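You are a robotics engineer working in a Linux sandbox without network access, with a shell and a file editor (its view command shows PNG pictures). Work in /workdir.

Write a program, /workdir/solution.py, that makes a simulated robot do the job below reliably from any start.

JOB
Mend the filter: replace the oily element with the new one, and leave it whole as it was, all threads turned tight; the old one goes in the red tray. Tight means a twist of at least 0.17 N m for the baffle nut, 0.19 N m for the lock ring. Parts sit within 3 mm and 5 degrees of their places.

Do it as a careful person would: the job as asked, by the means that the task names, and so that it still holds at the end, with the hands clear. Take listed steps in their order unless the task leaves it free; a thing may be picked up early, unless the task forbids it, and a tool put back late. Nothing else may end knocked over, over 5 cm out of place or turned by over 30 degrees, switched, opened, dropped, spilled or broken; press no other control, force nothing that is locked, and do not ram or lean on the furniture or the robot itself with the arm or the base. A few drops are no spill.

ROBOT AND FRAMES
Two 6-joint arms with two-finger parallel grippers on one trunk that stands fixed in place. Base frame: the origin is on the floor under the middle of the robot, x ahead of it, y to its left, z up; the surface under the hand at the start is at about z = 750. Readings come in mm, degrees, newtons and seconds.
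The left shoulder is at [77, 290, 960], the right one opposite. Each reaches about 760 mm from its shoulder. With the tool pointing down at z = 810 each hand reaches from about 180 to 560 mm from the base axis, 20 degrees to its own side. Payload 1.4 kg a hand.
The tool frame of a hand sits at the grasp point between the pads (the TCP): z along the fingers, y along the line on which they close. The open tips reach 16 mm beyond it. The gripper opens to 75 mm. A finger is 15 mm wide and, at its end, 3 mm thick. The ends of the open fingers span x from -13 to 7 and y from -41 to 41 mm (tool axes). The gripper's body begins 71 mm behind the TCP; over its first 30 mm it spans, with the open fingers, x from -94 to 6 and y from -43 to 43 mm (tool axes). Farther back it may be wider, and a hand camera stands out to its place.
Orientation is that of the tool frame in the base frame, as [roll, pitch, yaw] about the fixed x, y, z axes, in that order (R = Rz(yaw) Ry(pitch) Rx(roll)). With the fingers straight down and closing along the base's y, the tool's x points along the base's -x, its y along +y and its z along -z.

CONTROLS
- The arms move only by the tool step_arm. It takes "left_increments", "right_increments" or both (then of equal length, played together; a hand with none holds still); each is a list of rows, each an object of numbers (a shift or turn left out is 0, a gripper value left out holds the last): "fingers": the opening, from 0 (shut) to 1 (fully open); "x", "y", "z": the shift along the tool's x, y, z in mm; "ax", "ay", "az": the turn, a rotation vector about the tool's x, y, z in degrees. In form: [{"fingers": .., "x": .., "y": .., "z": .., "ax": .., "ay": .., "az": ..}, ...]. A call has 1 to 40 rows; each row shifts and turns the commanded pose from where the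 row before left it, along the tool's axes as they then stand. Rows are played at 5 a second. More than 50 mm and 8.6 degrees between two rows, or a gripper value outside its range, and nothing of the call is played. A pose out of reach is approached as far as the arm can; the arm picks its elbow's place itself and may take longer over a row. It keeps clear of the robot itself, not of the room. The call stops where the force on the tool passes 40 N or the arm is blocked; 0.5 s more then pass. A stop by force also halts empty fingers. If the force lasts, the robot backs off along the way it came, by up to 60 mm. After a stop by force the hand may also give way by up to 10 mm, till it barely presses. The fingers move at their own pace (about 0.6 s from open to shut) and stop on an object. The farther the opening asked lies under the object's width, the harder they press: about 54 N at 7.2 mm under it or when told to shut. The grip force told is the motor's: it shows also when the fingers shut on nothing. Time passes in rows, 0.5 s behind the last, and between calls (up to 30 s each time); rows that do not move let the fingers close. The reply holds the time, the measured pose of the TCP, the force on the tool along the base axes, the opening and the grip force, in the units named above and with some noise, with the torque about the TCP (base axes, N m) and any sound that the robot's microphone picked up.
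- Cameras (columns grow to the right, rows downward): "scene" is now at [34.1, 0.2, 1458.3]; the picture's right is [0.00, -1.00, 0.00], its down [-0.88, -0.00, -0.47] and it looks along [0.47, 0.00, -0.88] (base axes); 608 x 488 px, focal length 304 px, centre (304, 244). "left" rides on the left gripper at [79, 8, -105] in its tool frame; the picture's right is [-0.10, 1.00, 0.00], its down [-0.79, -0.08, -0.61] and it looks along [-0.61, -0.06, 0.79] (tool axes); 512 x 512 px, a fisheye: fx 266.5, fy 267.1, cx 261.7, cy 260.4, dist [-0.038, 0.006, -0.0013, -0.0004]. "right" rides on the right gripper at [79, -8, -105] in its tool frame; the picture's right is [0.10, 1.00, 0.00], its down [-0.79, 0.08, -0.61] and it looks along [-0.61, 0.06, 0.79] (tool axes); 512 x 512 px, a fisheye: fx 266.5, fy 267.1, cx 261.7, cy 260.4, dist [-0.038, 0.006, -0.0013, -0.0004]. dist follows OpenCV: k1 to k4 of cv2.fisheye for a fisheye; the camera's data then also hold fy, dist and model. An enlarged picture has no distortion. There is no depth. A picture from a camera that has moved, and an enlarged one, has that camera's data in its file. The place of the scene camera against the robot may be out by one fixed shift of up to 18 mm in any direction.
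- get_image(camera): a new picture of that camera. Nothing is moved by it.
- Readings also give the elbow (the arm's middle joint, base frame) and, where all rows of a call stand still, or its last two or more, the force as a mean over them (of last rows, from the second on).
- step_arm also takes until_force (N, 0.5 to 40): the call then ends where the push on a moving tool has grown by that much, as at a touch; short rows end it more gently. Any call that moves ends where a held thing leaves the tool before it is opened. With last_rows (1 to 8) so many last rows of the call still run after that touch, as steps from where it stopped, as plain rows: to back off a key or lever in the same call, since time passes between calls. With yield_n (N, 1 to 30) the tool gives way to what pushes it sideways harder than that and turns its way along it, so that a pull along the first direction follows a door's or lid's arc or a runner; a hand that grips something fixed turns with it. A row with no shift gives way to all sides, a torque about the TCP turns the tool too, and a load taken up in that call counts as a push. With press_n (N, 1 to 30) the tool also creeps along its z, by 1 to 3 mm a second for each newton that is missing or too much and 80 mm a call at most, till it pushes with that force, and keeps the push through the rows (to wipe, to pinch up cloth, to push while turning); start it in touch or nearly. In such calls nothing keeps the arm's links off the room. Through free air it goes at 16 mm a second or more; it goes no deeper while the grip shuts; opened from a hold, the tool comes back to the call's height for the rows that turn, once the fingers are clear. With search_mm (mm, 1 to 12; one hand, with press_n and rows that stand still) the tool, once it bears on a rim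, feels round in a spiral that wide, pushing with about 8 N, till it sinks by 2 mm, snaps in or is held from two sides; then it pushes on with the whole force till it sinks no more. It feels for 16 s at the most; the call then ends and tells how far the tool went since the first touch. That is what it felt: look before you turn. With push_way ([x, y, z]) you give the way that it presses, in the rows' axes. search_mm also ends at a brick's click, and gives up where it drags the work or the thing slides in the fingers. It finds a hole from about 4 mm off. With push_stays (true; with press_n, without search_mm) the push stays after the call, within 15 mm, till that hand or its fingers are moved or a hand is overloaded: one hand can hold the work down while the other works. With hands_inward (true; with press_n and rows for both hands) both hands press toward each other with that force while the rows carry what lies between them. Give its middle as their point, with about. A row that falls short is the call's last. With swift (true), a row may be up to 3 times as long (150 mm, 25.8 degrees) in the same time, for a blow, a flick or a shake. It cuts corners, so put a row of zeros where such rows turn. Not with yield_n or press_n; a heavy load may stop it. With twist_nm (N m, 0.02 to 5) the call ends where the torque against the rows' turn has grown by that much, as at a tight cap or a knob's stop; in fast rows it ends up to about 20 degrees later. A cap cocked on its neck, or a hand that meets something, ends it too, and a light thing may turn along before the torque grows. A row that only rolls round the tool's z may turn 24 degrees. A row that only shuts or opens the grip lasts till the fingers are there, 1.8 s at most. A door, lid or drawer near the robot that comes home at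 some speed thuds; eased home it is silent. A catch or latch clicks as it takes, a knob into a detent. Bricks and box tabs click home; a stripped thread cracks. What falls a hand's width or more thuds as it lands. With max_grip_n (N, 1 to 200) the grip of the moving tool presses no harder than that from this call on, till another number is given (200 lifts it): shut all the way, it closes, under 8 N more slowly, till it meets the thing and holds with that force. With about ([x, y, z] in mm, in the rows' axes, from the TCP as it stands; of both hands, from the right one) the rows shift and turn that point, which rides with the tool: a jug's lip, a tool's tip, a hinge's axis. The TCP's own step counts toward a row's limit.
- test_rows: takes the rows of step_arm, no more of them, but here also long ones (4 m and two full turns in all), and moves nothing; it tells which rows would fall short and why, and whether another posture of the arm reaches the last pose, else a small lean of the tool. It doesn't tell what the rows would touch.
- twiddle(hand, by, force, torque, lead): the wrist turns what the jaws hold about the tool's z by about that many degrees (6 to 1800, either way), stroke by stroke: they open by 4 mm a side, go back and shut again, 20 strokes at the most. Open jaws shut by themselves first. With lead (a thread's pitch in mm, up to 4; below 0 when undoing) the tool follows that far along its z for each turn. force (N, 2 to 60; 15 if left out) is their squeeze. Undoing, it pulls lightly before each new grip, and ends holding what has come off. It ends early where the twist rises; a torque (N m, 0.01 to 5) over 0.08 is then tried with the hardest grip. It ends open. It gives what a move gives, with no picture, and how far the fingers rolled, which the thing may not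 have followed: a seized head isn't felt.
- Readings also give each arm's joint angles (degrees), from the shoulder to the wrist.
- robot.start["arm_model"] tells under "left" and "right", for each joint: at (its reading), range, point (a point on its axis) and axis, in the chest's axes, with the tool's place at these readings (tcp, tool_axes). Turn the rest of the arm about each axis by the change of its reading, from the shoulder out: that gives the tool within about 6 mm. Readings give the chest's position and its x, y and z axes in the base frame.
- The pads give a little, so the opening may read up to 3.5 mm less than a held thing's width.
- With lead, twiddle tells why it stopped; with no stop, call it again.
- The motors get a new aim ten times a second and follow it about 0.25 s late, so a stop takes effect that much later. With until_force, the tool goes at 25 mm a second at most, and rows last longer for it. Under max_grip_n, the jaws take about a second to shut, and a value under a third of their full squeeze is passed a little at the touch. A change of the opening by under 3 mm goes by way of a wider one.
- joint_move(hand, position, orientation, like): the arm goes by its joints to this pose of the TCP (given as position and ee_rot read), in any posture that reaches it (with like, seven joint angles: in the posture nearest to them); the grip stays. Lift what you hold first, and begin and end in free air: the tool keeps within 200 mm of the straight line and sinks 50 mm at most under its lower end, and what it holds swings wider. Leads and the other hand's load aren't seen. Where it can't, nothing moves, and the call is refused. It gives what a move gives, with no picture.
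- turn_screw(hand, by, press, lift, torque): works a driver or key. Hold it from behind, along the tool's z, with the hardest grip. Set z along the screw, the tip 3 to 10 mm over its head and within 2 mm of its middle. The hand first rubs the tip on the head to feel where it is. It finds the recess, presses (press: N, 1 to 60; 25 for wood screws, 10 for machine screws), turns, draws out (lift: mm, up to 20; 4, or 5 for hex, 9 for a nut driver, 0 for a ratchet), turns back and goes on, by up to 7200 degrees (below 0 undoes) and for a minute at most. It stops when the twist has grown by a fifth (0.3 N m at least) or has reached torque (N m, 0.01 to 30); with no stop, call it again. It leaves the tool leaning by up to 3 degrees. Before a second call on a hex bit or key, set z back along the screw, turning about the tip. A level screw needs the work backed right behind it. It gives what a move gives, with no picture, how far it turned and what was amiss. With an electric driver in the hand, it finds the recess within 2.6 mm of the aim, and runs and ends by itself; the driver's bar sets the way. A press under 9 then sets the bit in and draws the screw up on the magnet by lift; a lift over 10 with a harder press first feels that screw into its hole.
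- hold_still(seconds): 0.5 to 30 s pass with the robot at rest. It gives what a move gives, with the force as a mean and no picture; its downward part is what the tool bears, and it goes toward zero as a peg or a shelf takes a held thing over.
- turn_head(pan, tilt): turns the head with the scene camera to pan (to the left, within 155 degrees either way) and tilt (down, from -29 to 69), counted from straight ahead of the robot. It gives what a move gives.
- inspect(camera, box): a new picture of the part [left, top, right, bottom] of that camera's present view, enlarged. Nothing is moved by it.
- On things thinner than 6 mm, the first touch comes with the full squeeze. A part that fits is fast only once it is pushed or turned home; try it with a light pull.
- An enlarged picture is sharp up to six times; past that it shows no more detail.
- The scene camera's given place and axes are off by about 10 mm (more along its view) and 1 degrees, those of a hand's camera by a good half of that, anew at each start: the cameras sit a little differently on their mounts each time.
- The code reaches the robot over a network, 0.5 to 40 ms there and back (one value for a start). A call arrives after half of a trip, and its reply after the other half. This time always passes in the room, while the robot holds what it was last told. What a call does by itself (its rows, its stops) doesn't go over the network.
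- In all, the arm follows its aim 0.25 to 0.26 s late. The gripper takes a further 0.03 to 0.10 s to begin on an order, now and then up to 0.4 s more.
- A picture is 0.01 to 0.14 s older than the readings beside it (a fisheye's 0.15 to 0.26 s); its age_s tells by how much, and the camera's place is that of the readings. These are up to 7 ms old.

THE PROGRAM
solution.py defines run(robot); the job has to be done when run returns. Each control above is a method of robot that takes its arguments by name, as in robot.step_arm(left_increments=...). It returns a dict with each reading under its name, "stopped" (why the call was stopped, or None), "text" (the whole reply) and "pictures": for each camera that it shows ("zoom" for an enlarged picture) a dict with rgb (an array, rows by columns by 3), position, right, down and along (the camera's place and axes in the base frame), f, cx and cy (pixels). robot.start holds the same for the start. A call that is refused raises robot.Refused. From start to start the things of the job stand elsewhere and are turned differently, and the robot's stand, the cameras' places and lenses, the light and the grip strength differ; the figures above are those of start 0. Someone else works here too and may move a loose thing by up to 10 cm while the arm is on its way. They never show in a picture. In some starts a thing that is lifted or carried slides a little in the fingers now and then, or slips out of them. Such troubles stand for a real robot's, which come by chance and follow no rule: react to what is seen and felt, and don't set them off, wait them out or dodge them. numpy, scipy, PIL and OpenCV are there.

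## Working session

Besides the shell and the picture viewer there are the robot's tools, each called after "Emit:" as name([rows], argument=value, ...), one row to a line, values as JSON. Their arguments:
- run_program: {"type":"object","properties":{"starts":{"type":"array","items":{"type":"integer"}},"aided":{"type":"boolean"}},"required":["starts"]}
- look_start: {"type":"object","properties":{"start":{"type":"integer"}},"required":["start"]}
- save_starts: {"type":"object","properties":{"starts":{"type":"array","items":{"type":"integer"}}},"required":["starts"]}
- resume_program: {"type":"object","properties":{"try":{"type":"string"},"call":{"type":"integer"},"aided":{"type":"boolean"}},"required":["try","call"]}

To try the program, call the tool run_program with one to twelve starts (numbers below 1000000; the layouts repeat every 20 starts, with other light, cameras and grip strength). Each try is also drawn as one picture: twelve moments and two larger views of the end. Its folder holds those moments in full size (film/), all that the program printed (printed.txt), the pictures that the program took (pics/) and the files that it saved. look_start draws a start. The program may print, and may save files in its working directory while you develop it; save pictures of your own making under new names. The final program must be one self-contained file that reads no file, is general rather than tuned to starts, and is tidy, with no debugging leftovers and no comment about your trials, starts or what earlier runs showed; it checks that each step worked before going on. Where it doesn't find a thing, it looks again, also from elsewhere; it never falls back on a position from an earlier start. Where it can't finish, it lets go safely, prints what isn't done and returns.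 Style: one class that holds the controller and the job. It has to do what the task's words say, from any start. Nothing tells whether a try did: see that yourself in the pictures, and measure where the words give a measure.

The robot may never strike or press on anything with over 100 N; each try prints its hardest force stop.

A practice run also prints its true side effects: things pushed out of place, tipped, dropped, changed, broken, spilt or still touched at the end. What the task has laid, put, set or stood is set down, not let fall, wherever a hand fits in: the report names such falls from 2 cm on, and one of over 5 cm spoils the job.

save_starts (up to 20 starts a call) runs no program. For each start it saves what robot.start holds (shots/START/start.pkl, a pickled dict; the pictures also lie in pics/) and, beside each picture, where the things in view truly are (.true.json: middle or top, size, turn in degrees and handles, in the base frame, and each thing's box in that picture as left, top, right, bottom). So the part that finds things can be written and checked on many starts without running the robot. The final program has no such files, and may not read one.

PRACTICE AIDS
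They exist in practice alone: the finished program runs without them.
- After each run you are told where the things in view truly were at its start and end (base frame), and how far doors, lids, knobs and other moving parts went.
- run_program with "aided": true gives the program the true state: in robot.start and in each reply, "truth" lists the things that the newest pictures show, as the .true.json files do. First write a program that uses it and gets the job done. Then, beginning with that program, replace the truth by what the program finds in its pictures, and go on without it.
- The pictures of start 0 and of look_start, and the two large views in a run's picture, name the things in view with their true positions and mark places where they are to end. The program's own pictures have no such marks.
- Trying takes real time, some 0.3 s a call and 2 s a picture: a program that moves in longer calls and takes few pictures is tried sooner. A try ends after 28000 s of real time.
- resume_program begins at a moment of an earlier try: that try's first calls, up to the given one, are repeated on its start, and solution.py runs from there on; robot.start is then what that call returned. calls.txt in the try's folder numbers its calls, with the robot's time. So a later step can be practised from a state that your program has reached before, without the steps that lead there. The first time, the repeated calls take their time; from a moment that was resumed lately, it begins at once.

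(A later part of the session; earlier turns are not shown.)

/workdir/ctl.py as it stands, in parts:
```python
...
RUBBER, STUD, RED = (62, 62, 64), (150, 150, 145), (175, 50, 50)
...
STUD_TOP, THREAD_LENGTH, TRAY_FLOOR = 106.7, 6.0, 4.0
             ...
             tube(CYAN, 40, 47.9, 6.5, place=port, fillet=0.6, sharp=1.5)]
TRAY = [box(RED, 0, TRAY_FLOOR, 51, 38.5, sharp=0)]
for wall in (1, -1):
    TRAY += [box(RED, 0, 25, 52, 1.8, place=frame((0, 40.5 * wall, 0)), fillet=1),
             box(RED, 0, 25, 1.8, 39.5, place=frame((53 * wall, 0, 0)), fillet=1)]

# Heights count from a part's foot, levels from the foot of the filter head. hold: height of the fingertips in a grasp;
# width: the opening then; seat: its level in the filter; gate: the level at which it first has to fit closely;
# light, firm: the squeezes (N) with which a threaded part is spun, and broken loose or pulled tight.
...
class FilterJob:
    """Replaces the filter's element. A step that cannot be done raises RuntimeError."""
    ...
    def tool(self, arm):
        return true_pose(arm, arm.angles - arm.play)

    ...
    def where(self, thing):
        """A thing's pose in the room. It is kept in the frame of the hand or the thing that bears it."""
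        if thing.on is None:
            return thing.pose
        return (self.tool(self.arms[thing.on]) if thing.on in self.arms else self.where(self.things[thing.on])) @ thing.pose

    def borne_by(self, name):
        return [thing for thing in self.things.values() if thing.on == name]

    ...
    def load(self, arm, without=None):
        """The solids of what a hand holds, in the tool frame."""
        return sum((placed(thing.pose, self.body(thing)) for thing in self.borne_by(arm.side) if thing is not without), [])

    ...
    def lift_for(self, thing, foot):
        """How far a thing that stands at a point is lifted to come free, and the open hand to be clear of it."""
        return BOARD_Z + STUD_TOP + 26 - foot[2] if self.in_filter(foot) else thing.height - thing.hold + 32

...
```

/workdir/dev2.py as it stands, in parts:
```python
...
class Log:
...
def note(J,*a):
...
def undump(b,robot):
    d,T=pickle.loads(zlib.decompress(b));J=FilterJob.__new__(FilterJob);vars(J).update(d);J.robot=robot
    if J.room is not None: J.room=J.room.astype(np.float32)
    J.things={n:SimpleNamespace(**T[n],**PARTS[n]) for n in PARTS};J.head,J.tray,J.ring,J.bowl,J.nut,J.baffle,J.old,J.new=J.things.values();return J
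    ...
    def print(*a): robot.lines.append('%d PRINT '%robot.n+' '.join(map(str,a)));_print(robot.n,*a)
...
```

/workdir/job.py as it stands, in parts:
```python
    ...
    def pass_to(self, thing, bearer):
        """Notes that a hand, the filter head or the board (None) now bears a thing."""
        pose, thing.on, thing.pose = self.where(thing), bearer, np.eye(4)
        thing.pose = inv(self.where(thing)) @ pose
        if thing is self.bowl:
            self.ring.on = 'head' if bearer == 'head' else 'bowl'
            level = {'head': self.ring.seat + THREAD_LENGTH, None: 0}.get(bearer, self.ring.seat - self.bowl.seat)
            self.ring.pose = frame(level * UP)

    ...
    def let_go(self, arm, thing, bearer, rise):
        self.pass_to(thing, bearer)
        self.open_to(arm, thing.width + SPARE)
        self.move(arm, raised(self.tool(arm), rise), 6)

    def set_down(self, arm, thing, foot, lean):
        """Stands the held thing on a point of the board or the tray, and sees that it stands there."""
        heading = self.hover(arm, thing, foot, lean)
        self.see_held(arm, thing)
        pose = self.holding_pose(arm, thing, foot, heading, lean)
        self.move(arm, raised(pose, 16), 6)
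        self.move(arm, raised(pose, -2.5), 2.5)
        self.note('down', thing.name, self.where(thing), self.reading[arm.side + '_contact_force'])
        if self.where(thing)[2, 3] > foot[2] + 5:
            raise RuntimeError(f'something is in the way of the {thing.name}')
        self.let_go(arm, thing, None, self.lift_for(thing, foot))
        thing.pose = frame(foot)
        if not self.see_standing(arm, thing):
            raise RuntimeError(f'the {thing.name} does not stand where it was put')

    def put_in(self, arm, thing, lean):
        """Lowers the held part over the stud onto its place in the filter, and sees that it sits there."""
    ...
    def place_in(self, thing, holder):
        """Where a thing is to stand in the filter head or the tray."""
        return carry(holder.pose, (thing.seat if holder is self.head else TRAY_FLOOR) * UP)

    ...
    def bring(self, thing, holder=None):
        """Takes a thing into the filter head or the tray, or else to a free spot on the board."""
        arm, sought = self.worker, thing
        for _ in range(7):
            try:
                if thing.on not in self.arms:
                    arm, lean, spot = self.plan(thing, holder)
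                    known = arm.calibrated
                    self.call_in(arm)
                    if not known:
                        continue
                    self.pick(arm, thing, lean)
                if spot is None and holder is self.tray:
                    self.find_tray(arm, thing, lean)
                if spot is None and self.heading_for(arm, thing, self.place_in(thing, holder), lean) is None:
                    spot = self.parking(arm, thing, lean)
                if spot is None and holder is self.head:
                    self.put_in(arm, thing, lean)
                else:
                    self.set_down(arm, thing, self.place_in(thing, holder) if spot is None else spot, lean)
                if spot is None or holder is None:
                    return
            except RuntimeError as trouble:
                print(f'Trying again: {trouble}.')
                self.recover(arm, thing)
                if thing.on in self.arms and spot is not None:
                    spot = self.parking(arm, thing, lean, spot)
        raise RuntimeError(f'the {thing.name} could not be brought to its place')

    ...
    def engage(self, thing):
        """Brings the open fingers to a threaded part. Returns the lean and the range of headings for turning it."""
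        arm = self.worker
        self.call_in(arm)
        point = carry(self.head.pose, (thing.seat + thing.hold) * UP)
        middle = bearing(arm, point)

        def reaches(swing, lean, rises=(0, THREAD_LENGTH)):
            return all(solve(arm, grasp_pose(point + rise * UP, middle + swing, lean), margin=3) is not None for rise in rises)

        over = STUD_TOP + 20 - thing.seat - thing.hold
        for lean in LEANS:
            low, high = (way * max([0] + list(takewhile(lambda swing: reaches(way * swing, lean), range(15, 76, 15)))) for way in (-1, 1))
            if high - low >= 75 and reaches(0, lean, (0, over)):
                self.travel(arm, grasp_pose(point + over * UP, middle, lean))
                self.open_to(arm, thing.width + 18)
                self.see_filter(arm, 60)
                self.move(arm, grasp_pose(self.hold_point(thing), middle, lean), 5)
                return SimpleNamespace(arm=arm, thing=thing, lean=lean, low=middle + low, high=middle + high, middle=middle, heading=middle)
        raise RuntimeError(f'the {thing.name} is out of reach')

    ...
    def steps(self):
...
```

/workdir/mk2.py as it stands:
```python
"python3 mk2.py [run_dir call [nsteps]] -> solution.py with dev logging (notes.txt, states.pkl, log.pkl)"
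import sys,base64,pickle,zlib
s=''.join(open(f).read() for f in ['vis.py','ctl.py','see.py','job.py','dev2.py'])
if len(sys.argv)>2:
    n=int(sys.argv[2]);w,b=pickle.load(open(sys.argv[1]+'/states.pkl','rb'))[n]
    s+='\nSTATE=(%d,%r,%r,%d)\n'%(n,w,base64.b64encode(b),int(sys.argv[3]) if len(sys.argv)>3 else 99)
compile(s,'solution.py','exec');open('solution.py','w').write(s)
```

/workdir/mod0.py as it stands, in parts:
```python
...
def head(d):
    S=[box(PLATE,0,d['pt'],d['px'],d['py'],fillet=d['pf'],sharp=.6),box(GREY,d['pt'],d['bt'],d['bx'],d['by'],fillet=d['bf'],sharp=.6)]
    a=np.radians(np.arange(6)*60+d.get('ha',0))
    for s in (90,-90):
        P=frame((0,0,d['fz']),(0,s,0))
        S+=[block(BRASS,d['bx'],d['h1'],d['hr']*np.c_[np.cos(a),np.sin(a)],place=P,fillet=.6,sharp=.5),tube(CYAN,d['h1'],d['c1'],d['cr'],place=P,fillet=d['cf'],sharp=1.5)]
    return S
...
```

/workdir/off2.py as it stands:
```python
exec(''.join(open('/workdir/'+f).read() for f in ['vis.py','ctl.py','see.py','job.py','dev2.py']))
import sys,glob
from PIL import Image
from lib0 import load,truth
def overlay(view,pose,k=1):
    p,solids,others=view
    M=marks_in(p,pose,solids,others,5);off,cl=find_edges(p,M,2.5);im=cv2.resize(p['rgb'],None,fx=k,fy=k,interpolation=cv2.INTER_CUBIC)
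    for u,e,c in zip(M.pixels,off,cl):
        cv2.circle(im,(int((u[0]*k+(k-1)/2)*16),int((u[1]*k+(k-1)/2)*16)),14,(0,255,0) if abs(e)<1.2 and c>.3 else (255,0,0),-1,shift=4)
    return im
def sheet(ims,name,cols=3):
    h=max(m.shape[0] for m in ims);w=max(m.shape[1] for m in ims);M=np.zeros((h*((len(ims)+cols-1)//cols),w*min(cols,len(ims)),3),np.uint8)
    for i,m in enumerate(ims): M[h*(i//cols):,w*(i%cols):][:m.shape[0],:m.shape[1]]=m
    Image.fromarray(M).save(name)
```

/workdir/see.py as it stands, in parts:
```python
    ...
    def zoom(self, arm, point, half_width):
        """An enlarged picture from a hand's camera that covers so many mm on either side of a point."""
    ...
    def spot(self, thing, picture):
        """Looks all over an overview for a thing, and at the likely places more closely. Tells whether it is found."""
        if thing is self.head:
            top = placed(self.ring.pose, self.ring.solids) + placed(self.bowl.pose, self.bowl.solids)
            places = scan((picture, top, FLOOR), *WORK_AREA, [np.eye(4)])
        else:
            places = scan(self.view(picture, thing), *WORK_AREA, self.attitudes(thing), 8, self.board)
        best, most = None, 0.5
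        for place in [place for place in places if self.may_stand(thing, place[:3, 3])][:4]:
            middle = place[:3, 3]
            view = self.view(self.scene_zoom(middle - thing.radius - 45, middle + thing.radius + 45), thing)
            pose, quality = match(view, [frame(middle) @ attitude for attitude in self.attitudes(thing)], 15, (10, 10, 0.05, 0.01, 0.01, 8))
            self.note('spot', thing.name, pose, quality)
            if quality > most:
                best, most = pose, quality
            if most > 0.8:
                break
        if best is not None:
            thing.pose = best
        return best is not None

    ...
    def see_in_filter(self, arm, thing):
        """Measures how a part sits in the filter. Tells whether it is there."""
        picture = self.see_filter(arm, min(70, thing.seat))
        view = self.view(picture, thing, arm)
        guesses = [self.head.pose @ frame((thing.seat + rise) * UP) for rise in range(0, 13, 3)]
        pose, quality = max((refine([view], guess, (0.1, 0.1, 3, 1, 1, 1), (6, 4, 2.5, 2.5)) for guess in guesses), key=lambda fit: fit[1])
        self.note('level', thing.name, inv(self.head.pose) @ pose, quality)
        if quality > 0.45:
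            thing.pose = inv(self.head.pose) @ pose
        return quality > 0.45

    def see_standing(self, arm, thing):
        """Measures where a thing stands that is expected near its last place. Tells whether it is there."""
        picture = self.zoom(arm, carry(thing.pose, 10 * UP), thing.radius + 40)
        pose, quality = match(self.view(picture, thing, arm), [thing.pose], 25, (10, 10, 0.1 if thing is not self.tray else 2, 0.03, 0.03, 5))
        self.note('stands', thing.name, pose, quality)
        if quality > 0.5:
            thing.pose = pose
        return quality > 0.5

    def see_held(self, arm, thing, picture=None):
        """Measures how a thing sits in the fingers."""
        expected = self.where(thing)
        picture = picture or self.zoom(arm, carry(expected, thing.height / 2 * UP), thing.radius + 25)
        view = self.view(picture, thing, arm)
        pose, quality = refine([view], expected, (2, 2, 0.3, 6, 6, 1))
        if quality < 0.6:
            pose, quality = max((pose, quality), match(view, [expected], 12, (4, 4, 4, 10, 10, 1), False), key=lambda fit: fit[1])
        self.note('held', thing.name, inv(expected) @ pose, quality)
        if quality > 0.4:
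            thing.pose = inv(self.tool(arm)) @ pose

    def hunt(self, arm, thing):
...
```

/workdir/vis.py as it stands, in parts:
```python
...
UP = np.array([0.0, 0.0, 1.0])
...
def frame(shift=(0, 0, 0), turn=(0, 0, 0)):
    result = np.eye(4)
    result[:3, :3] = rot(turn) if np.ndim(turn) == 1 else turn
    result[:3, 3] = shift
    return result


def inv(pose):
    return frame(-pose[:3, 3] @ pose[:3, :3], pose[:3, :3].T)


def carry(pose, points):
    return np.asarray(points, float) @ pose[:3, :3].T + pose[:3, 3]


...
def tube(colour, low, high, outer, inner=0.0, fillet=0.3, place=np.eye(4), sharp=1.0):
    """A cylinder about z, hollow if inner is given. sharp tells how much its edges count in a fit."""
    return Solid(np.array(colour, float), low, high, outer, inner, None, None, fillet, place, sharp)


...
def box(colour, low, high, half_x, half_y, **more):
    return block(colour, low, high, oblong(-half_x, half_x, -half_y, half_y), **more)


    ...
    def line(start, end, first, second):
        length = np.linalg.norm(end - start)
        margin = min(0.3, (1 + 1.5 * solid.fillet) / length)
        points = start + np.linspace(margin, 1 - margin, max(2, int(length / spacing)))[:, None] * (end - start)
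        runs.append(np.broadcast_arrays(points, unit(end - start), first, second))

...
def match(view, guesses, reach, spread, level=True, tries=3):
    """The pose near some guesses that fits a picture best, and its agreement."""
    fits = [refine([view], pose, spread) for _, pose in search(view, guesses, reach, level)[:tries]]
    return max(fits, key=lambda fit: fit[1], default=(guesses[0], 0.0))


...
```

```bash
cd /workdir && grep -v stroke runs/023_start0/notes.txt | cut -c1-190; grep stroke runs/023_start0/notes.txt | awk '{printf "%s/%s ", $(NF-1), $NF}'
```

```text
0 0s STEP find the filter, the tray and the new element
7 9s spot head [372.   58.1 759. ][ -0.   -0.  100.5] 0.82 TRUE [368.0, 60.0, 0.0] tilt 0 rel [0. 0.]
9 9s spot tray [ 573.7 -161.1  759. ][  0.  -0. 135.] 0.59
11 9s spot tray [644.4 -99.1 759. ][ 0.  -0.  44.4] 0.12
13 9s spot tray [ 572.8 -178.5  759. ][ 0.  -0.  44.7] 0.31
15 9s spot tray [ 545.6 -132.9  759. ][  0.   0. 135.] 0.25
17 9s spot new element [482.9 134.5 759. ][-0.  -0.   7.9] 0.82 TRUE [479.0, 135.0, 0.0] tilt 0 rel [111.  75.] est rel [110.9  76.4  -0. ]
24 32s mount left [4.2 6.2 0.1][-0.5  0.6 -0.2] 0.88
28 47s sight left [14.8  7.2 -2.5][ 2.3 -1.6 -0.6] 0.90
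28 47s calib [-0.03 -0.76 -0.8  -1.16  0.65  0.53] [-5.3 -5.3 -6.9][ 0.  -0.1  0. ] [0. 0. 0. 0. 0. 0.]
31 51s sight left [-1.5  0.6  0.6][ 0.1  0.  -0.3] 0.89
31 51s calib [-1.39  0.28 -1.26 -1.87  0.47 -0.8 ] [-15.8  -9.   -2.2][ 0.1 -0.   0.1] [0.14 0.09 0.15 0.01 0.01 0.13]
34 57s sight left [ 1.8  0.4 -0.5][ 0.  -0.3  0.1] 0.86
34 57s calib [-1.   -0.54 -0.42 -1.61  0.34 -0.41] [ -4.7 -10.3  -5.8][ 0.  -0.3  0.1] [0.46 0.06 0.26 0.02 0.16 0.12]
37 62s sight left [-0.3 -2.6 -2.3][-0.1 -0.2 -0. ] 0.86
37 62s calib [-0.79  0.31  0.14 -3.35  0.32 -0.16] [-11.2  -3.4   3.5][ 0.2 -0.1  0.1] [0.5  0.76 0.24 0.04 0.15 0.11]
40 68s sight left [-0.6  1.9  0. ][ 0.3  0.1 -0. ] 0.86
40 68s calib [-0.72  0.52  0.01 -3.17  0.36 -0.09] [-7.  -5.4  3. ][ 0.  -0.3  0.1] [0.47 1.   0.23 0.12 0.14 0.1 ]
43 72s sight left [-1.2  0.2 -0.1][ 0.1  0.5 -0.1] 0.78
43 72s calib [-0.62  0.4   0.03 -3.21  0.38  0.03] [-8.7 -2.6  2.9][ 0.2 -0.2  0. ] [0.47 0.94 0.21 0.11 0.22 0.09]
43 72s STEP unscrew the lock ring
47 77s filter left [ 0.4 -0.2  0.3][ 0.  -0.  -0.1] 0.86
87 204s filter left [ 0.2  0.7 -0. ][ 0.  0. -0.] 0.81
87 204s level lock ring [ 0.   0.  50.6][ 0.1  0.6 -0. ] 0.80 TRUE [368.0, 60.0, 50.0] tilt 0 rel [0. 0.]
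88 208s STEP take off the bowl with its guard and ring
93 215s filter left [-0.7 -0.6 -0.4][0.  0.  0.1] 0.83
93 215s level bowl [-0.   0.  54.1][-0.  0.  0.] 0.86 TRUE [368.0, 60.0, 54.0] tilt 0 rel [0. 0.]
95 220s grip bowl [ 0.1 -0.5  0.1][-0.   0.1  0.2] 41.20
99 226s held bowl [ 0.2 -0.4  0.2][-0.7  0.   0. ] 0.78 TRUE [366.0, 62.0, 126.0] tilt 1 rel [-2.  2.] est rel [ -1.6   1.6 127.2]
102 231s held bowl [-0.1  0.3 -0. ][ 0.3  0.2 -0. ] 0.80 TRUE [355.0, 235.0, 39.0] tilt 0 rel [-13. 175.] est rel [-16.2 174.1  40.4]
104 236s down bowl [355.6 232.8 759.8][  0.8   0.1 125.2] [1.6, -0.8, 6.9]
108 240s stands bowl [356.9 232.5 759. ][-0.  -0.   1.9] 0.63 TRUE [355.0, 234.0, 0.0] tilt 0 rel [-13. 174.] est rel [-15.1 174.4  -0. ]
108 240s STEP unscrew the baffle nut
112 246s filter left [ 0.4 -0.3  0. ][-0.  -0.   0.1] 0.87
180 466s filter left [-0.3  0.6  0.4][0. 0. 0.] 0.86
180 466s level baffle nut [  0.   -0.  100.3][ 0.7 -0.3 -0. ] 0.86 TRUE [368.0, 60.0, 100.0] tilt 0 rel [0. 0.]
181 468s STEP take off the baffle nut
186 472s filter left [-0.2 -0.1 -0.2][0.  0.  0.1] 0.89
186 472s level baffle nut [  0.   -0.1 100.4][ 1.1 -0.5 -0. ] 0.90 TRUE [368.0, 60.0, 100.0] tilt 0 rel [0. 0.]
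190 487s grip baffle nut [-0.3  0.7  0.9][-0.1 -0.   0. ] 23.90
194 491s held baffle nut [-1.9 -1.6  0.2][-2.1  0.6 -0. ] 0.85 TRUE [367.0, 60.0, 132.0] tilt 1 rel [-1.  0.] est rel [  1.   -1.5 132.5]
197 496s held baffle nut [0.2 0.1 0. ][ 0.1 -0.3 -0. ] 0.81 TRUE [436.0, 194.0, 44.0] tilt 0 rel [ 68. 134.] est rel [ 66.4 134.7  42.9]
199 500s down baffle nut [438.4 194.3 758.5][ -0.1  -0.1 147.1] [-0.8, -0.7, 3.2]
203 504s stands baffle nut [438.3 194.2 759. ][-0.   0.  -1.9] 0.78 TRUE [436.0, 194.0, 0.0] tilt 0 rel [ 68. 134.] est rel [ 66.2 136.1  -0. ]
203 504s STEP take off the baffle
208 511s filter left [ 0.5 -0.4 -0.4][-0.  -0.   0.1] 0.88
208 511s level baffle [-0.  0. 86.][ 0.2 -0.5  0. ] 0.97 TRUE [368.0, 60.0, 86.0] tilt 0 rel [0. 0.]
210 516s grip baffle [ 0.6 -0.5  0.7][0.3 0.2 0.3] 32.00
214 521s held baffle [-0.2 -0.1 -0.1][ 0.4 -0.1 -0. ] 0.85 TRUE [367.0, 61.0, 130.0] tilt 0 rel [-1.  1.] est rel [ -0.2  -0.3 130. ]
217 526s held baffle [-0.  -0.1 -0.1][-0.   0.1 -0. ] 0.84 TRUE [221.0, 90.0, 39.0] tilt 0 rel [-147.   30.] est rel [-148.7   27.8   38.6]
219 530s down baffle [223.5  87.  759.5][ 0.5  0.2 62.4] [1.7, -0.9, 5.8]
223 534s stands baffle [224.2  86.6 759. ][0. 0. 2.] 0.92 TRUE [223.0, 92.0, 0.0] tilt 0 rel [-145.   32.] est rel [-147.8   28.6    0. ]
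223 534s STEP put the oily element in the red tray
231 547s mount right [ 2.7 -1.5  3.2][-0.7  0.   0.1] 0.88
235 565s sight right [6.2 8.5 7.5][-1.8 -0.   3.3] 0.94
235 565s calib [-1.4   0.37  0.45  0.58 -0.79  1.94] [-2.5  2.4  3. ][ 0.   0.1 -0.1] [0. 0. 0. 0. 0. 0.]
238 569s sight right [-1.2 -1.4  0.7][-0.2  0.2 -0. ] 0.92
238 569s calib [-0.31  0.85  0.21  0.24 -0.82  3.11] [ 2.4 -7.5  5.5][-0.1  0.1 -0. ] [0.07 0.08 0.17 0.08 0.07 0.01]
241 575s sight right [2.  2.4 0.5][ 0.5 -0.3  0.2] 0.92
241 575s calib [ 0.19  1.07  0.64  0.35 -1.51  3.79] [28.  -9.6  1.8][-0.1 -1.1  0. ] [0.41 0.81 0.26 0.25 0.1  0.06]
244 581s sight right [ 2.1  1.6 -0.1][ 0.1 -0.1  0. ] 0.92
244 581s calib [ 0.29  0.76  0.33  0.4  -1.24  3.87] [ 19.6 -15.7   1.3][-0.3 -0.6  0. ] [0.89 0.9  0.2  0.22 0.1  0.06]
247 587s sight right [-2.6 -0.3 -0.4][-0.1  0.6 -0. ] 0.87
247 587s calib [ 0.26  0.88  0.47  0.45 -1.47  3.87] [ 25.8 -12.5   0.8][-0.2 -0.9  0. ] [1.08 0.79 0.19 0.2  0.25 0.05]
250 591s sight right [-0.4 -0.4  0.3][-0.1  0.1  0. ] 0.91
250 591s calib [ 0.15  0.68  0.55  0.38 -1.53  3.76] [ 23.  -14.6   0.4][-0.4 -0.8  0. ] [1.   0.73 0.2  0.2  0.23 0.05]
255 598s filter right [0.6 0.5 0. ][ 0. -0. -0.] 0.90
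255 598s level oily element [ 0.  -0.  60.1][-0.2 -0.4 -0. ] 0.82 TRUE [368.0, 60.0, 60.0] tilt 0 rel [0. 0.]
259 613s grip oily element [ 2.2 -0.9  1.1][ 0.1  0.3 -0.1] 26.80
263 619s held oily element [ 0.3 -0.5  0.1][-0.3 -0.1  0. ] 0.80 TRUE [369.0, 61.0, 131.0] tilt 0 rel [1. 1.] est rel [  1.1   1.8 131.4]
266 624s stands tray [ 568.6 -155.1  760.6][ -0.    0.  135.2] 0.58 TRUE [562.0, -159.0, 0.0] tilt 0 rel [ 194. -219.] est rel [ 196.5 -213.1    1.6]
269 628s held oily element [ 0.2 -0.1  0. ][ 0.  -0.2 -0. ] 0.80 TRUE [565.0, -154.0, 55.0] tilt 1 rel [ 197. -214.] est rel [ 200.1 -210.6   56.9]
271 632s down oily element [ 567.4 -154.2  764.1][  0.1  -0.3 117. ] [-7.9, -2.9, 1.7]
275 637s stands oily element [ 576.6 -136.2  764.6][-0. -0.  0.] 0.21 TRUE [561.0, -154.0, 4.0] tilt 0 rel [ 193. -214.] est rel [ 204.5 -194.3    5.6]
275 PRINT Trying again: the oily element does not stand where it was put.
279 642s about oily element [618.1  -5.4 759. ][0. 0. 0.] 0.00 TRUE [561.0, -154.0, 4.0] tilt 0 rel [ 193. -214.] est rel [246.1 -63.5  -0. ]
282 645s about oily element [569.4 -83.2 759. ][ 0. -0.  0.] 0.01 TRUE [561.0, -154.0, 4.0] tilt 0 rel [ 193. -214.] est rel [ 197.4 -141.3   -0. ]
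288 650s spot oily element [ 619.5 -173.   759. ][-0. -0. -0.] 0.12 TRUE [561.0, -154.0, 4.0] tilt 0 rel [ 193. -214.] est rel [ 247.5 -231.1   -0. ]
291 657s about oily element [422.  169.9 759. ][ 0.  0. -0.] 0.29 TRUE [561.0, -154.0, 4.0] tilt 0 rel [ 193. -214.] est rel [ 50.  111.8   0. ]
294 661s about oily element [249.1  65.7 759. ][0. 0. 0.] 0.04 TRUE [561.0, -154.0, 4.0] tilt 0 rel [ 193. -214.] est rel [-122.9    7.7   -0. ]
297 664s about oily element [331.4 350.6 759. ][-0.  0.  0.] 0.19 TRUE [561.0, -154.0, 4.0] tilt 0 rel [ 193. -214.] est rel [-40.7 292.5   0. ]
300 668s about oily element [ 524.5 -186.8  759. ][-0. -0.  0.] 0.13 TRUE [561.0, -154.0, 4.0] tilt 0 rel [ 193. -214.] est rel [ 152.5 -244.9    0. ]
303 673s about oily element [423.7 176.9 759. ][ 0. -0.  0.] 0.16 TRUE [561.0, -154.0, 4.0] tilt 0 rel [ 193. -214.] est rel [ 51.7 118.9  -0. ]
306 676s about oily element None 0 TRUE [561.0, -154.0, 4.0] tilt 0 rel [ 193. -214.]
309 681s about oily element None 0 TRUE [561.0, -154.0, 4.0] tilt 0 rel [ 193. -214.]
312 685s about oily element [572.4  41.4 759. ][0. 0. 0.] 0.00 TRUE [561.0, -154.0, 4.0] tilt 0 rel [ 193. -214.] est rel [200.4 -16.7  -0. ]
315 688s about oily element [647.  -17.1 759. ][0. 0. 0.] 0.00 TRUE [561.0, -154.0, 4.0] tilt 0 rel [ 193. -214.] est rel [275.  -75.2  -0. ]
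318 691s about oily element None 0 TRUE [561.0, -154.0, 4.0] tilt 0 rel [ 193. -214.]
321 694s about oily element [702.3  30.2 759. ][0. 0. 0.] 0.00 TRUE [561.0, -154.0, 4.0] tilt 0 rel [ 193. -214.] est rel [330.3 -27.8  -0. ]
324 697s about oily element [ 602.1 -119.6  759. ][-0.  0. -0.] 0.00 TRUE [561.0, -154.0, 4.0] tilt 0 rel [ 193. -214.] est rel [ 230.  -177.6    0. ]
324 PRINT Stopped: the oily element was not found. Not done: put the oily element in the red tray; put in the new element; put the baffle back; put the baffle nut back; tighten the baffle nu
-0.06/58.60 -0.11/59.30 -0.14/59.30 -0.07/59.00 -0.12/59.70 -0.08/59.10 -0.10/59.00 -0.06/59.50 -0.03/58.50 -0.07/24.10 -0.06/23.80 -0.09/24.00 -0.03/23.90 -0.08/24.20 -0.07/24.20 -0.09/24.20 -0.03/24.10 -0.03/23.80 -0.07/24.20 -0.03/23.80 -0.06/24.10 -0.09/24.10 -0.02/23.70 -0.03/23.60 -0.05/23.90 
```

```bash
cd /workdir && cat >> off2.py <<'EOF'
class Stop(Exception): pass
class Fake:
    "replays a log; raises Stop where the calls differ"
    class Refused(Exception): pass
    def __init__(s,L): s.L=L;s.start=L[0][2];s.n=0;s.T={};s.lines=[];s.states={};s.first=0
    def __getattr__(s,n):
        def g(**k):
            i=s.n-s.first+1
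            if i>=len(s.L) or s.L[i][0]!=n or s.n>=s.last: raise Stop(s.n,n)
            s.n+=1;r=s.L[i][2]
            if r['pictures']: s.T={t['name']:t for t in r.get('truth',[])}
            return r
        return g
def replay(run,start=0,last=10**6,first=0):
    "returns job, list of (call, note args, view, fitted pose)"
    R=Fake(load(run));R.last=last;R.first=first;out=[];cur={}
    global refine
    if not hasattr(refine,'raw'):
        raw=refine
        def refine(views,pose,*a,**k):
            r=raw(views,pose,*a,**k);refine.fits.append((views[0],*r));return r
        refine.raw=raw
    refine.fits=[]
    def nt(J,*a):
        note(J,*a)
        if refine.fits and isinstance(a[-1],float):
            f=[x for x in refine.fits if x[2]==a[-1]]
            if f: out.append(SimpleNamespace(n=R.n,kind=a[0],name=a[1],view=f[-1][0],pose=f[-1][1],q=a[-1],T=R.T,line=R.lines[-1],head=J.head.pose))
        refine.fits=[]
    FilterJob.note=nt
    if start:
        w,b=pickle.load(open(run+'/states.pkl','rb'))[start];J=undump(b,R);R.n=start;S=J.steps();S=S[[x for x,_ in S].index(w):]
    else: J=FilterJob(R);S=J.steps()
    try:
        for w,f in S: f()
    except (Stop,RuntimeError) as e: print('replay ended',repr(e))
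    return J,out
EOF
cat > an20.py <<'EOF'
exec(open('off2.py').read())
J,o=replay('runs/023_start0',0,9);J,o2=replay('runs/023_start0',223,276);J,o3=replay('runs/023_start0',88,108)
sel=[x for x in o+o2 if x.name=='tray']+[o2[-1]]+[x for x in o3 if x.kind in('stands','held')]
for x in sel: print(x.line[:100])
sheet([overlay(x.view,x.pose) for x in sel],'v/a.png')
EOF
python3 an20.py
```

```text
replay ended Stop(9, 'get_image')
Trying again: the oily element does not stand where it was put.
replay ended Stop(276, 'step_arm')
replay ended Stop(108, 'step_arm')
9 9s spot tray [ 573.7 -161.1  759. ][  0.  -0. 135.] 0.59
266 624s stands tray [ 568.6 -155.1  760.6][ -0.    0.  135.2] 0.58 TRUE [562.0, -159.0, 0.0] tilt 0
275 637s stands oily element [ 576.6 -136.2  764.6][-0. -0.  0.] 0.21 TRUE [561.0, -154.0, 4.0] tilt
99 226s held bowl [ 0.2 -0.4  0.2][-0.7  0.   0. ] 0.78 TRUE [366.0, 62.0, 126.0] tilt 1 rel [-2.  2
102 231s held bowl [-0.1  0.3 -0. ][ 0.3  0.2 -0. ] 0.80 TRUE [355.0, 235.0, 39.0] tilt 0 rel [-13. 
108 240s stands bowl [356.9 232.5 759. ][-0.  -0.   1.9] 0.63 TRUE [355.0, 234.0, 0.0] tilt 0 rel [-
```

View /workdir/v/a.png

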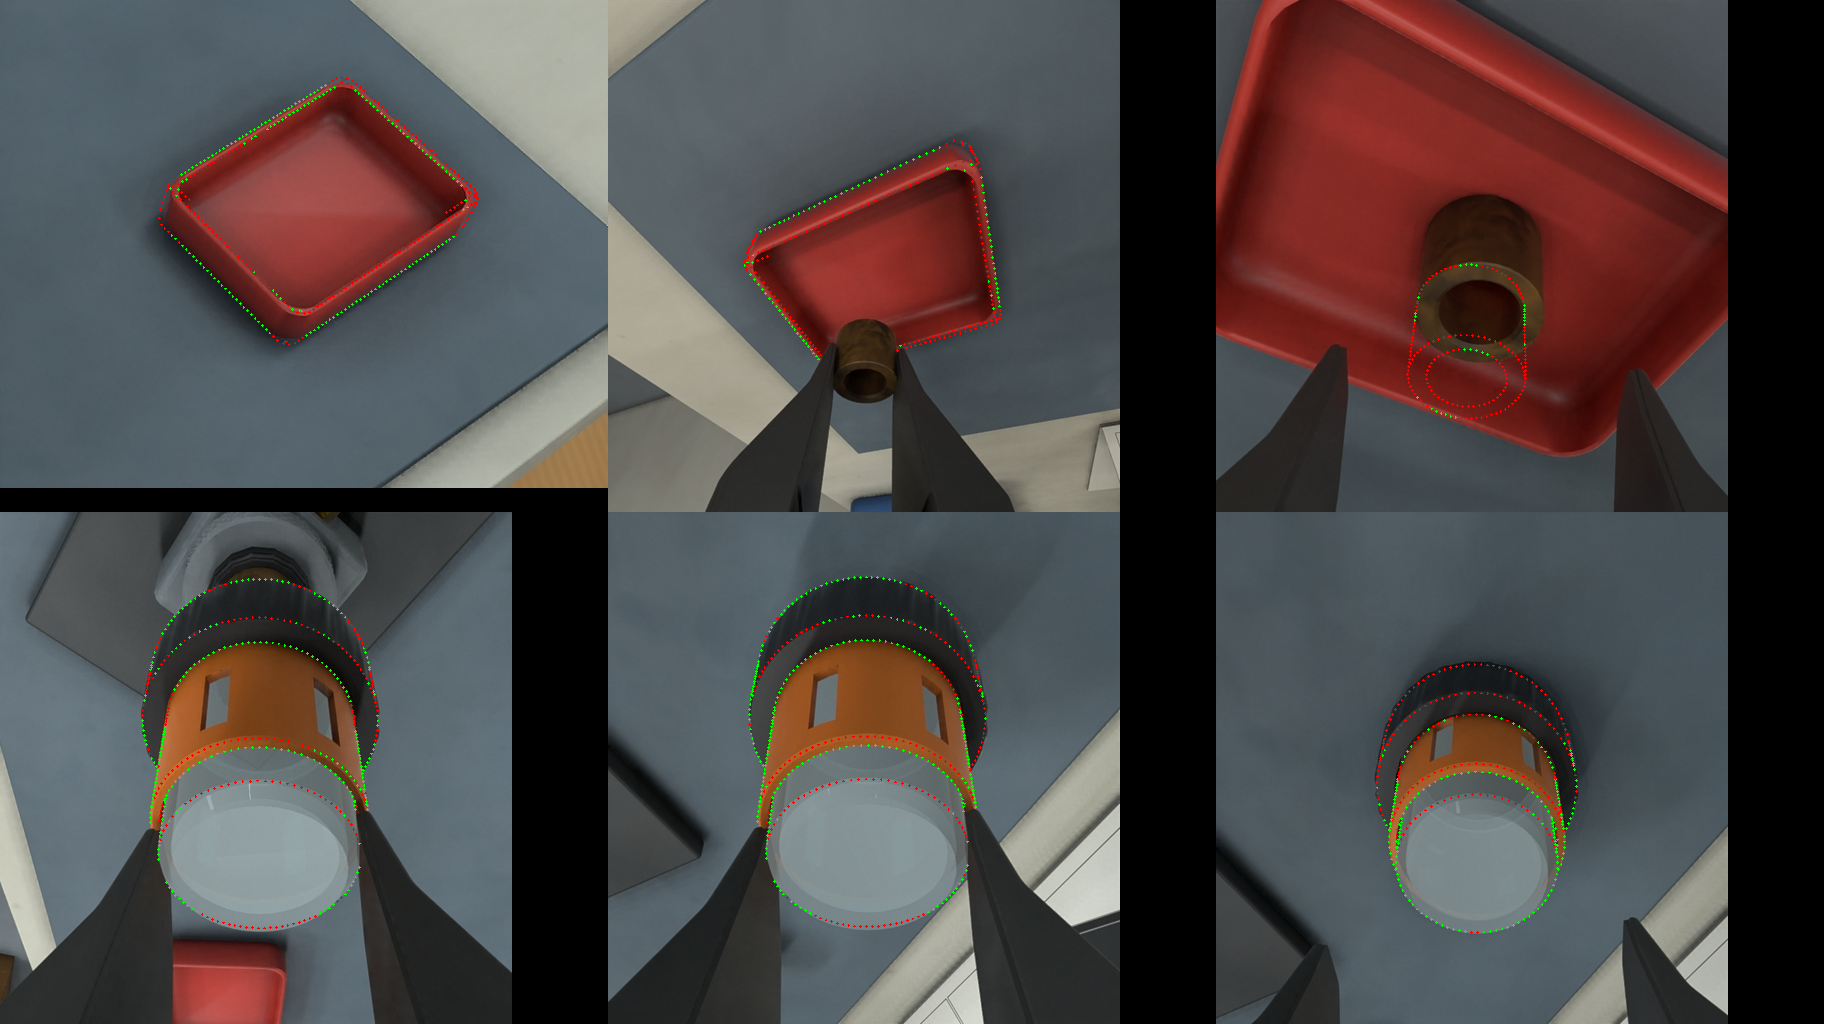

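```bash
cd /workdir && python3 - <<'EOF'
s=open('ctl.py').read()
a=s.index("TRAY = [box(");b=s.index("# Heights count")
s=s[:a]+'''TRAY = [box(RED, 0, TRAY_FLOOR, 51, 38.5, sharp=0)]
for wall in (1, -1):
    TRAY += [box(RED, 0, 25, 45, 1.8, place=frame((0, 40.5 * wall, 0)), fillet=1.5),
             box(RED, 0, 25, 1.8, 32.5, place=frame((53 * wall, 0, 0)), fillet=1.5)]
    TRAY += [tube(RED, 0, 25, 10, 7, place=frame((45 * wall, 32.5 * end, 0)), sharp=0) for end in (1, -1)]

'''+s[b:]
s=s.replace('''    def borne_by(self, name):''','''    def is_at(self, thing, pose):
        """Notes a thing's pose in the room."""
        thing.pose = np.eye(4)
        thing.pose = inv(self.where(thing)) @ pose

    def borne_by(self, name):''')
open('ctl.py','w').write(s)
s=open('see.py').read()
s=s.replace('''        picture = self.zoom(arm, carry(thing.pose, 10 * UP), thing.radius + 40)
        pose, quality = match(self.view(picture, thing, arm), [thing.pose], 25, (10, 10, 0.1 if thing is not self.tray else 2, 0.03, 0.03, 5))
        self.note('stands', thing.name, pose, quality)
        if quality > 0.5:
            thing.pose = pose
        return quality > 0.5
''','''        expected = self.where(thing)
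        view = self.view(self.zoom(arm, carry(expected, 10 * UP), thing.radius + 40), thing, arm)
        pose, quality = match(view, [expected], 25, (10, 10, 2 if thing is self.tray else 0.1, 0.03, 0.03, 5))
        self.note('stands', thing.name, pose, quality)
        if quality > 0.45:
            self.is_at(thing, pose)
        return quality > 0.45
''')
s=s.replace("            thing.pose = inv(self.head.pose) @ pose\n","            self.is_at(thing, pose)\n").replace("            thing.pose = inv(self.tool(arm)) @ pose\n","            self.is_at(thing, pose)\n")
s=s.replace("            if most > 0.8:\n","            if most > (0.55 if thing is self.tray else 0.75):\n").replace("best, most = None, 0.5\n        for place","best, most = None, 0.45\n        for place")
open('see.py','w').write(s)
s=open('job.py').read()
s=s.replace('''        pose, thing.on, thing.pose = self.where(thing), bearer, np.eye(4)
        thing.pose = inv(self.where(thing)) @ pose
''','''        pose, thing.on = self.where(thing), bearer
        self.is_at(thing, pose)
''').replace("the filter head or the board (None) now bears","the filter head, the tray or the board (None) now bears")
s=s.replace('''        self.let_go(arm, thing, None, self.lift_for(thing, foot))
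        thing.pose = frame(foot)
''','''        self.let_go(arm, thing, bearer, self.lift_for(thing, foot))
        self.is_at(thing, frame(foot))
''').replace("def set_down(self, arm, thing, foot, lean):","def set_down(self, arm, thing, foot, lean, bearer=None):")
s=s.replace('''                if spot is None and holder is self.head:
                    self.put_in(arm, thing, lean)
                else:
                    self.set_down(arm, thing, self.place_in(thing, holder) if spot is None else spot, lean)
''','''                if spot is not None:
                    self.set_down(arm, thing, spot, lean)
                elif holder is self.tray:
                    self.set_down(arm, thing, self.place_in(thing, holder), lean, 'tray')
                else:
                    self.put_in(arm, thing, lean)
''').replace("arm, sought = self.worker, thing","arm = self.worker")
open('job.py','w').write(s)
EOF
cat > an20.py <<'EOF'
exec(open('off2.py').read())
J,o=replay('runs/023_start0',0,9);J,o2=replay('runs/023_start0',223,276)
sel=[x for x in o+o2 if x.name=='tray']+[o2[-1]]
for x in sel: print(x.line[:100])
EOF
python3 an20.py; python3 mk2.py runs/023_start0 223
```

```text
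replay ended Stop(9, 'get_image')
replay ended Stop(276, 'step_arm')
9 9s spot tray [ 573.8 -161.1  759. ][  0.   -0.  134.8] 0.68
266 624s stands tray [ 568.4 -155.2  761.1][ -0.    0.  135.2] 0.66 TRUE [562.0, -159.0, 0.0] tilt 0
275 637s stands oily element [ 567.3 -154.2  765.1][ 0.  -0.  -1.7] 0.85 TRUE [561.0, -154.0, 4.0] t
```

Emit:
resume_program(try="023_start0", call=223, aided=true)

```text
start 0: the program ran to its end; ended at 1157 s after 303 calls; force stops 0; side effects: none; picture: runs/024_start0/film.png
truly, at the start (base frame, mm): filter head middle [368.0, 60.0, 812.0], turned -80.0 degrees; new element middle [479.0, 135.0, 772.0], turned 27.0 degrees; baffle middle [368.0, 60.0, 849.0], turned -80.0 degrees; filter bowl middle [368.0, 60.0, 843.0], turned -80.0 degrees; bowl guard middle [368.0, 60.0, 838.0], turned -80.0 degrees; baffle nut middle [368.0, 60.0, 859.0], turned -80.0 degrees; lock ring middle [368.0, 60.0, 813.0], turned -80.0 degrees; red tray top [562.0, -158.0, 763.0], turned -46.0 degrees; filter kit board middle [445.0, 35.0, 757.0], turned -46.0 degrees; scrap tray middle [562.0, -158.0, 771.0], turned -46.0 degrees; air filter leaflet middle [564.0, 326.0, 883.0], turned -45.0 degrees
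truly, at the end (base frame, mm): filter head middle [368.0, 60.0, 812.0], turned -80.0 degrees; new element middle [368.0, 61.0, 832.0], turned 12.0 degrees; baffle middle [368.0, 60.0, 849.0], turned -81.0 degrees; filter bowl middle [368.0, 60.0, 843.0], turned -79.0 degrees; bowl guard middle [368.0, 60.0, 838.0], turned -79.0 degrees; baffle nut middle [368.0, 60.0, 859.0], turned 116.0 degrees; lock ring middle [368.0, 60.0, 813.0], turned 137.0 degrees; oily element middle [561.0, -153.0, 776.0], turned -89.0 degrees; red tray top [562.0, -158.0, 763.0], turned -46.0 degrees; air filter leaflet middle [564.0, 326.0, 883.0], turned -45.0 degrees; batch press air lever middle [294.0, 746.0, 794.0], turned to 0.0 degrees (shut 90.0, open 0.0)
truly, parts that move: batch press air lever turns from 90 (shut) to 0 (open) degrees: 0 at the start, 0 to 0 on the way, 0 at the end
438 The baffle nut is tight: 0.45 N m at the wrist.
521 The lock ring is tight: 0.42 N m at the wrist.
522 The filter has its new element and is closed tight; the oily one is in the red tray.
```

```bash
cd /workdir; awk '/put in the new/,0' runs/024_start0/notes.txt | grep -v stroke | cut -c1-170; grep stroke runs/024_start0/notes.txt | awk '{printf "%s ", $(NF-1)}'
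```

```text
275 632s STEP put in the new element
280 643s stands new element [482.3 135.2 759. ][0.  0.  3.2] 0.87 TRUE [479.0, 135.0, 0.0] tilt 0 rel [111.  75.] est rel [110.3  77.1   0. ]
283 654s grip new element [-0.3 -0.9 -0.2][0.  0.2 0.2] 26.60
287 659s held new element [-0.  -0.1 -0.2][-0.4  0.   0. ] 0.77 TRUE [478.0, 137.0, 42.0] tilt 0 rel [110.  77.] est rel [109.6  77.2  42.1]
290 663s filter left [-0.4 -0.4  0.6][-0.   0.   0.1] 0.86
290 663s held new element [-0.1  0.1 -0.1][ 1.2 -0.3 -0. ] 0.72 TRUE [367.0, 59.0, 130.0] tilt 0 rel [-1. -1.] est rel [ -0.9  -1.9 128.9]
293 666s filter left [-0.5  1.1 -0.6][-0.  0.  0.] 0.89
293 666s held new element [-0.  -0.  -0.1][-0.1  0.1 -0. ] 0.72 TRUE [367.0, 61.0, 117.0] tilt 1 rel [-1.  1.] est rel [  0.1   0.8 116.2]
296 670s filter left [ 1.3 -0.5  0.1][-0.   0.   0.1] 0.88
296 670s held new element [0.1 0.  0. ][ 0.1 -0.2 -0. ] 0.70 TRUE [368.0, 59.0, 78.0] tilt 1 rel [ 0. -1.] est rel [ 0.2 -1.4 77.1]
297 674s lower new element [-1.   0.6 58.7][   0.     0.1 -113.2] 57.50 [-1.7, -1.0, 3.0]
302 678s filter left [-0.9  0.3  0.2][-0.  0.  0.] 0.86
302 678s level new element [ 0.   0.  59.9][-0.4  0.7 -0. ] 0.92 TRUE [368.0, 60.0, 60.0] tilt 0 rel [0. 0.]
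302 678s STEP put the baffle back
306 685s stands baffle [224.8  88.5 759. ][0.  0.  2.1] 0.91 TRUE [223.0, 92.0, 0.0] tilt 0 rel [-145.   32.] est rel [-147.2   30.4   -0. ]
308 690s grip baffle [ 0.8 -0.   0.3][0.1 0.2 0.1] 32.50
312 695s held baffle [ 0.2 -1.2  0.1][ 0.1 -0.  -0. ] 0.87 TRUE [222.0, 91.0, 38.0] tilt 0 rel [-146.   31.] est rel [-146.9   29.2   38. ]
315 700s filter left [ 0.1 -0.5  0.4][ 0.  -0.  -0.1] 0.89
315 700s held baffle [ 0. -0. -0.][-0.1 -0.2  0. ] 0.91 TRUE [367.0, 60.0, 135.0] tilt 0 rel [-1.  0.] est rel [  0.1  -1.  133. ]
318 703s filter left [-0.   0.8 -0.4][0. 0. 0.] 0.88
318 703s held baffle [-0.  0. -0.][0.  0.2 0. ] 0.91 TRUE [368.0, 60.0, 118.0] tilt 0 rel [0. 0.] est rel [  0.8  -1.  116.4]
319 706s lower baffle [-0.2 -0.5 98.4][ -0.2   0.1 -59.8] 97.70 [-0.7, -0.8, 2.1]
320 708s lower baffle [-0.3 -0.6 89.5][ -0.    0.1 -59.7] 88.36 [0.2, 0.7, 2.1]
321 709s lower baffle [ 0.1 -0.7 84.6][ -0.2  -0.  -59.7] 83.50 [-1.6, 2.2, 2.0]
326 714s filter left [ 0.3 -1.   0.1][-0.  0.  0.] 0.85
326 714s level baffle [-0.1  0.1 85.4][-0.3 -0.4  0. ] 0.94 TRUE [367.0, 60.0, 86.0] tilt 0 rel [-1.  0.]
326 714s STEP put the baffle nut back
330 720s stands baffle nut [437.2 191.6 759. ][ 0.   0.  -4.1] 0.79 TRUE [436.0, 194.0, 0.0] tilt 0 rel [ 68. 134.] est rel [ 65.2 133.6  -0. ]
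332 726s grip baffle nut [1.2 0.5 0.6][ 0.2 -0.  -0.2] 24.00
336 730s held baffle nut [-0.2 -0.1 -0. ][0.8 0.3 0. ] 0.81 TRUE [434.0, 192.0, 39.0] tilt 1 rel [ 66. 132.] est rel [ 64.3 133.7  39.5]
339 734s filter left [-0.  -0.   0.4][-0.   0.   0.1] 0.89
339 734s held baffle nut [-0. -0. -0.][-0.   0.3 -0. ] 0.84 TRUE [365.0, 60.0, 131.0] tilt 0 rel [-3.  0.] est rel [ -2.   -0.7 130.2]
342 738s filter left [-0.7  0.9 -0.3][-0.  0.  0.] 0.92
342 738s held baffle nut [ 0. -0. -0.][-0.1 -0.  -0. ] 0.84 TRUE [368.0, 62.0, 117.0] tilt 1 rel [0. 2.] est rel [  0.9   1.1 116.9]
343 741s lower baffle nut [ 0.1 -0.9 99.2][  -0.1    0.  -126.4] 97.70 [3.3, -0.6, 3.8]
348 745s filter left [ 0.9 -0.7  0.6][ 0.  0. -0.] 0.87
348 745s level baffle nut [ -0.  -0. 100.][ 0.5 -0.7 -0. ] 0.90 TRUE [368.0, 60.0, 100.0] tilt 0 rel [0. 0.]
348 745s STEP tighten the baffle nut
352 749s filter left [-0.1 -0.5 -0.9][-0. -0.  0.] 0.88
412 946s filter left [-0.2  0.6  0.3][-0. -0.  0.] 0.88
412 946s level baffle nut [-0.   0.  94.3][ 0.1 -0.6  0. ] 0.90 TRUE [368.0, 60.0, 94.0] tilt 0 rel [0. 0.]
435 972s tight baffle nut 0.45 -104.00
438 974s filter left [-0.1  0.1 -0.3][-0. -0. -0.] 0.88
438 974s level baffle nut [-0.   0.  94.1][ 0.2 -0.7  0. ] 0.89 TRUE [368.0, 60.0, 94.0] tilt 0 rel [0. 0.]
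438 PRINT The baffle nut is tight: 0.45 N m at the wrist.
439 977s STEP put back the bowl with its guard and ring
443 982s stands bowl [356.6 232.8 759. ][-0.   0.   0.4] 0.71 TRUE [355.0, 234.0, 0.0] tilt 0 rel [-13. 174.] est rel [-15.4 174.8   0. ]
445 990s grip bowl [ 1.  -2.5  0.9][0.3 0.3 0.1] 42.90
449 995s held bowl [1.2 1.5 0.5][ 3.8 -1.1 -0. ] 0.68 TRUE [354.0, 235.0, 38.0] tilt 2 rel [-14. 175.] est rel [-15.2 176.9  39.1]
452 1000s filter left [ 0.  -1.  -0.1][-0.  0.  0.] 0.86
452 1000s held bowl [0.1 0.2 0.3][ 0.  -0.2 -0. ] 0.71 TRUE [365.0, 60.0, 132.0] tilt 2 rel [-3.  0.] est rel [ -1.6   0.8 132.7]
455 1004s filter left [-0.8  1.3  0.1][ 0.   0.  -0.1] 0.87
455 1004s held bowl [-0.1  0.1  0.2][ 0. -0. -0.] 0.72 TRUE [368.0, 63.0, 113.0] tilt 2 rel [0. 3.] est rel [ -0.    2.8 114.2]
458 1007s filter left [ 0.3 -0.6  0.1][0.  0.  0.1] 0.89
458 1007s held bowl [-0.2 -0.2  0.2][-0.2  0.   0. ] 0.72 TRUE [367.0, 60.0, 102.0] tilt 3 rel [-1.  0.] est rel [ -0.6  -0.1 103.6]
459 1010s lower bowl [ 1.5  1.  83.8][   0.5    0.1 -124.6] 85 [2.1, 0.9, 2.3]
460 1012s lower bowl [ 0.1  0.8 72.3][   0.4    0.2 -124.7] 73.78 [0.5, 0.1, 0.1]
461 1014s lower bowl [ 1.8  0.9 61.1][   0.6   -0.  -125. ] 62.26 [1.2, -0.2, 1.2]
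462 1016s lower bowl [ 1.2  0.3 55. ][   0.4   -0.2 -124.9] 51.50 [3.5, -1.5, 4.5]
467 1020s filter left [-0.3  0.5  0. ][-0. -0.  0.] 0.81
467 1020s level bowl [ 0.   0.  54.2][-0.3  0.1  0. ] 0.84 TRUE [368.0, 60.0, 54.0] tilt 0 rel [0. 0.]
467 1020s STEP tighten the lock ring
471 1024s filter left [ 0.7 -1.2 -0. ][-0. -0. -0.] 0.81
503 1125s filter left [ 0.1  1.1 -0. ][-0. -0. -0.] 0.76
503 1125s level lock ring [ 0.   0.  44.9][-0.3  0.7  0. ] 0.84 TRUE [368.0, 60.0, 45.0] tilt 0 rel [0. 0.]
518 1144s tight lock ring 0.42 -70.50
521 1146s filter left [0.3 0.3 0.3][ 0.  -0.  -0.3] 0.75
521 1146s level lock ring [ 0.  -0.  44.6][ 0.2  0.7 -0. ] 0.80 TRUE [368.0, 60.0, 44.0] tilt 0 rel [0. 0.]
521 PRINT The lock ring is tight: 0.42 N m at the wrist.
522 PRINT The filter has its new element and is closed tight; the oily one is in the red tray.
0.06 0.07 0.08 0.10 0.12 0.02 0.04 0.05 0.10 0.06 0.08 0.04 0.04 0.07 0.08 0.06 0.10 0.09 0.09 0.06 0.06 
```

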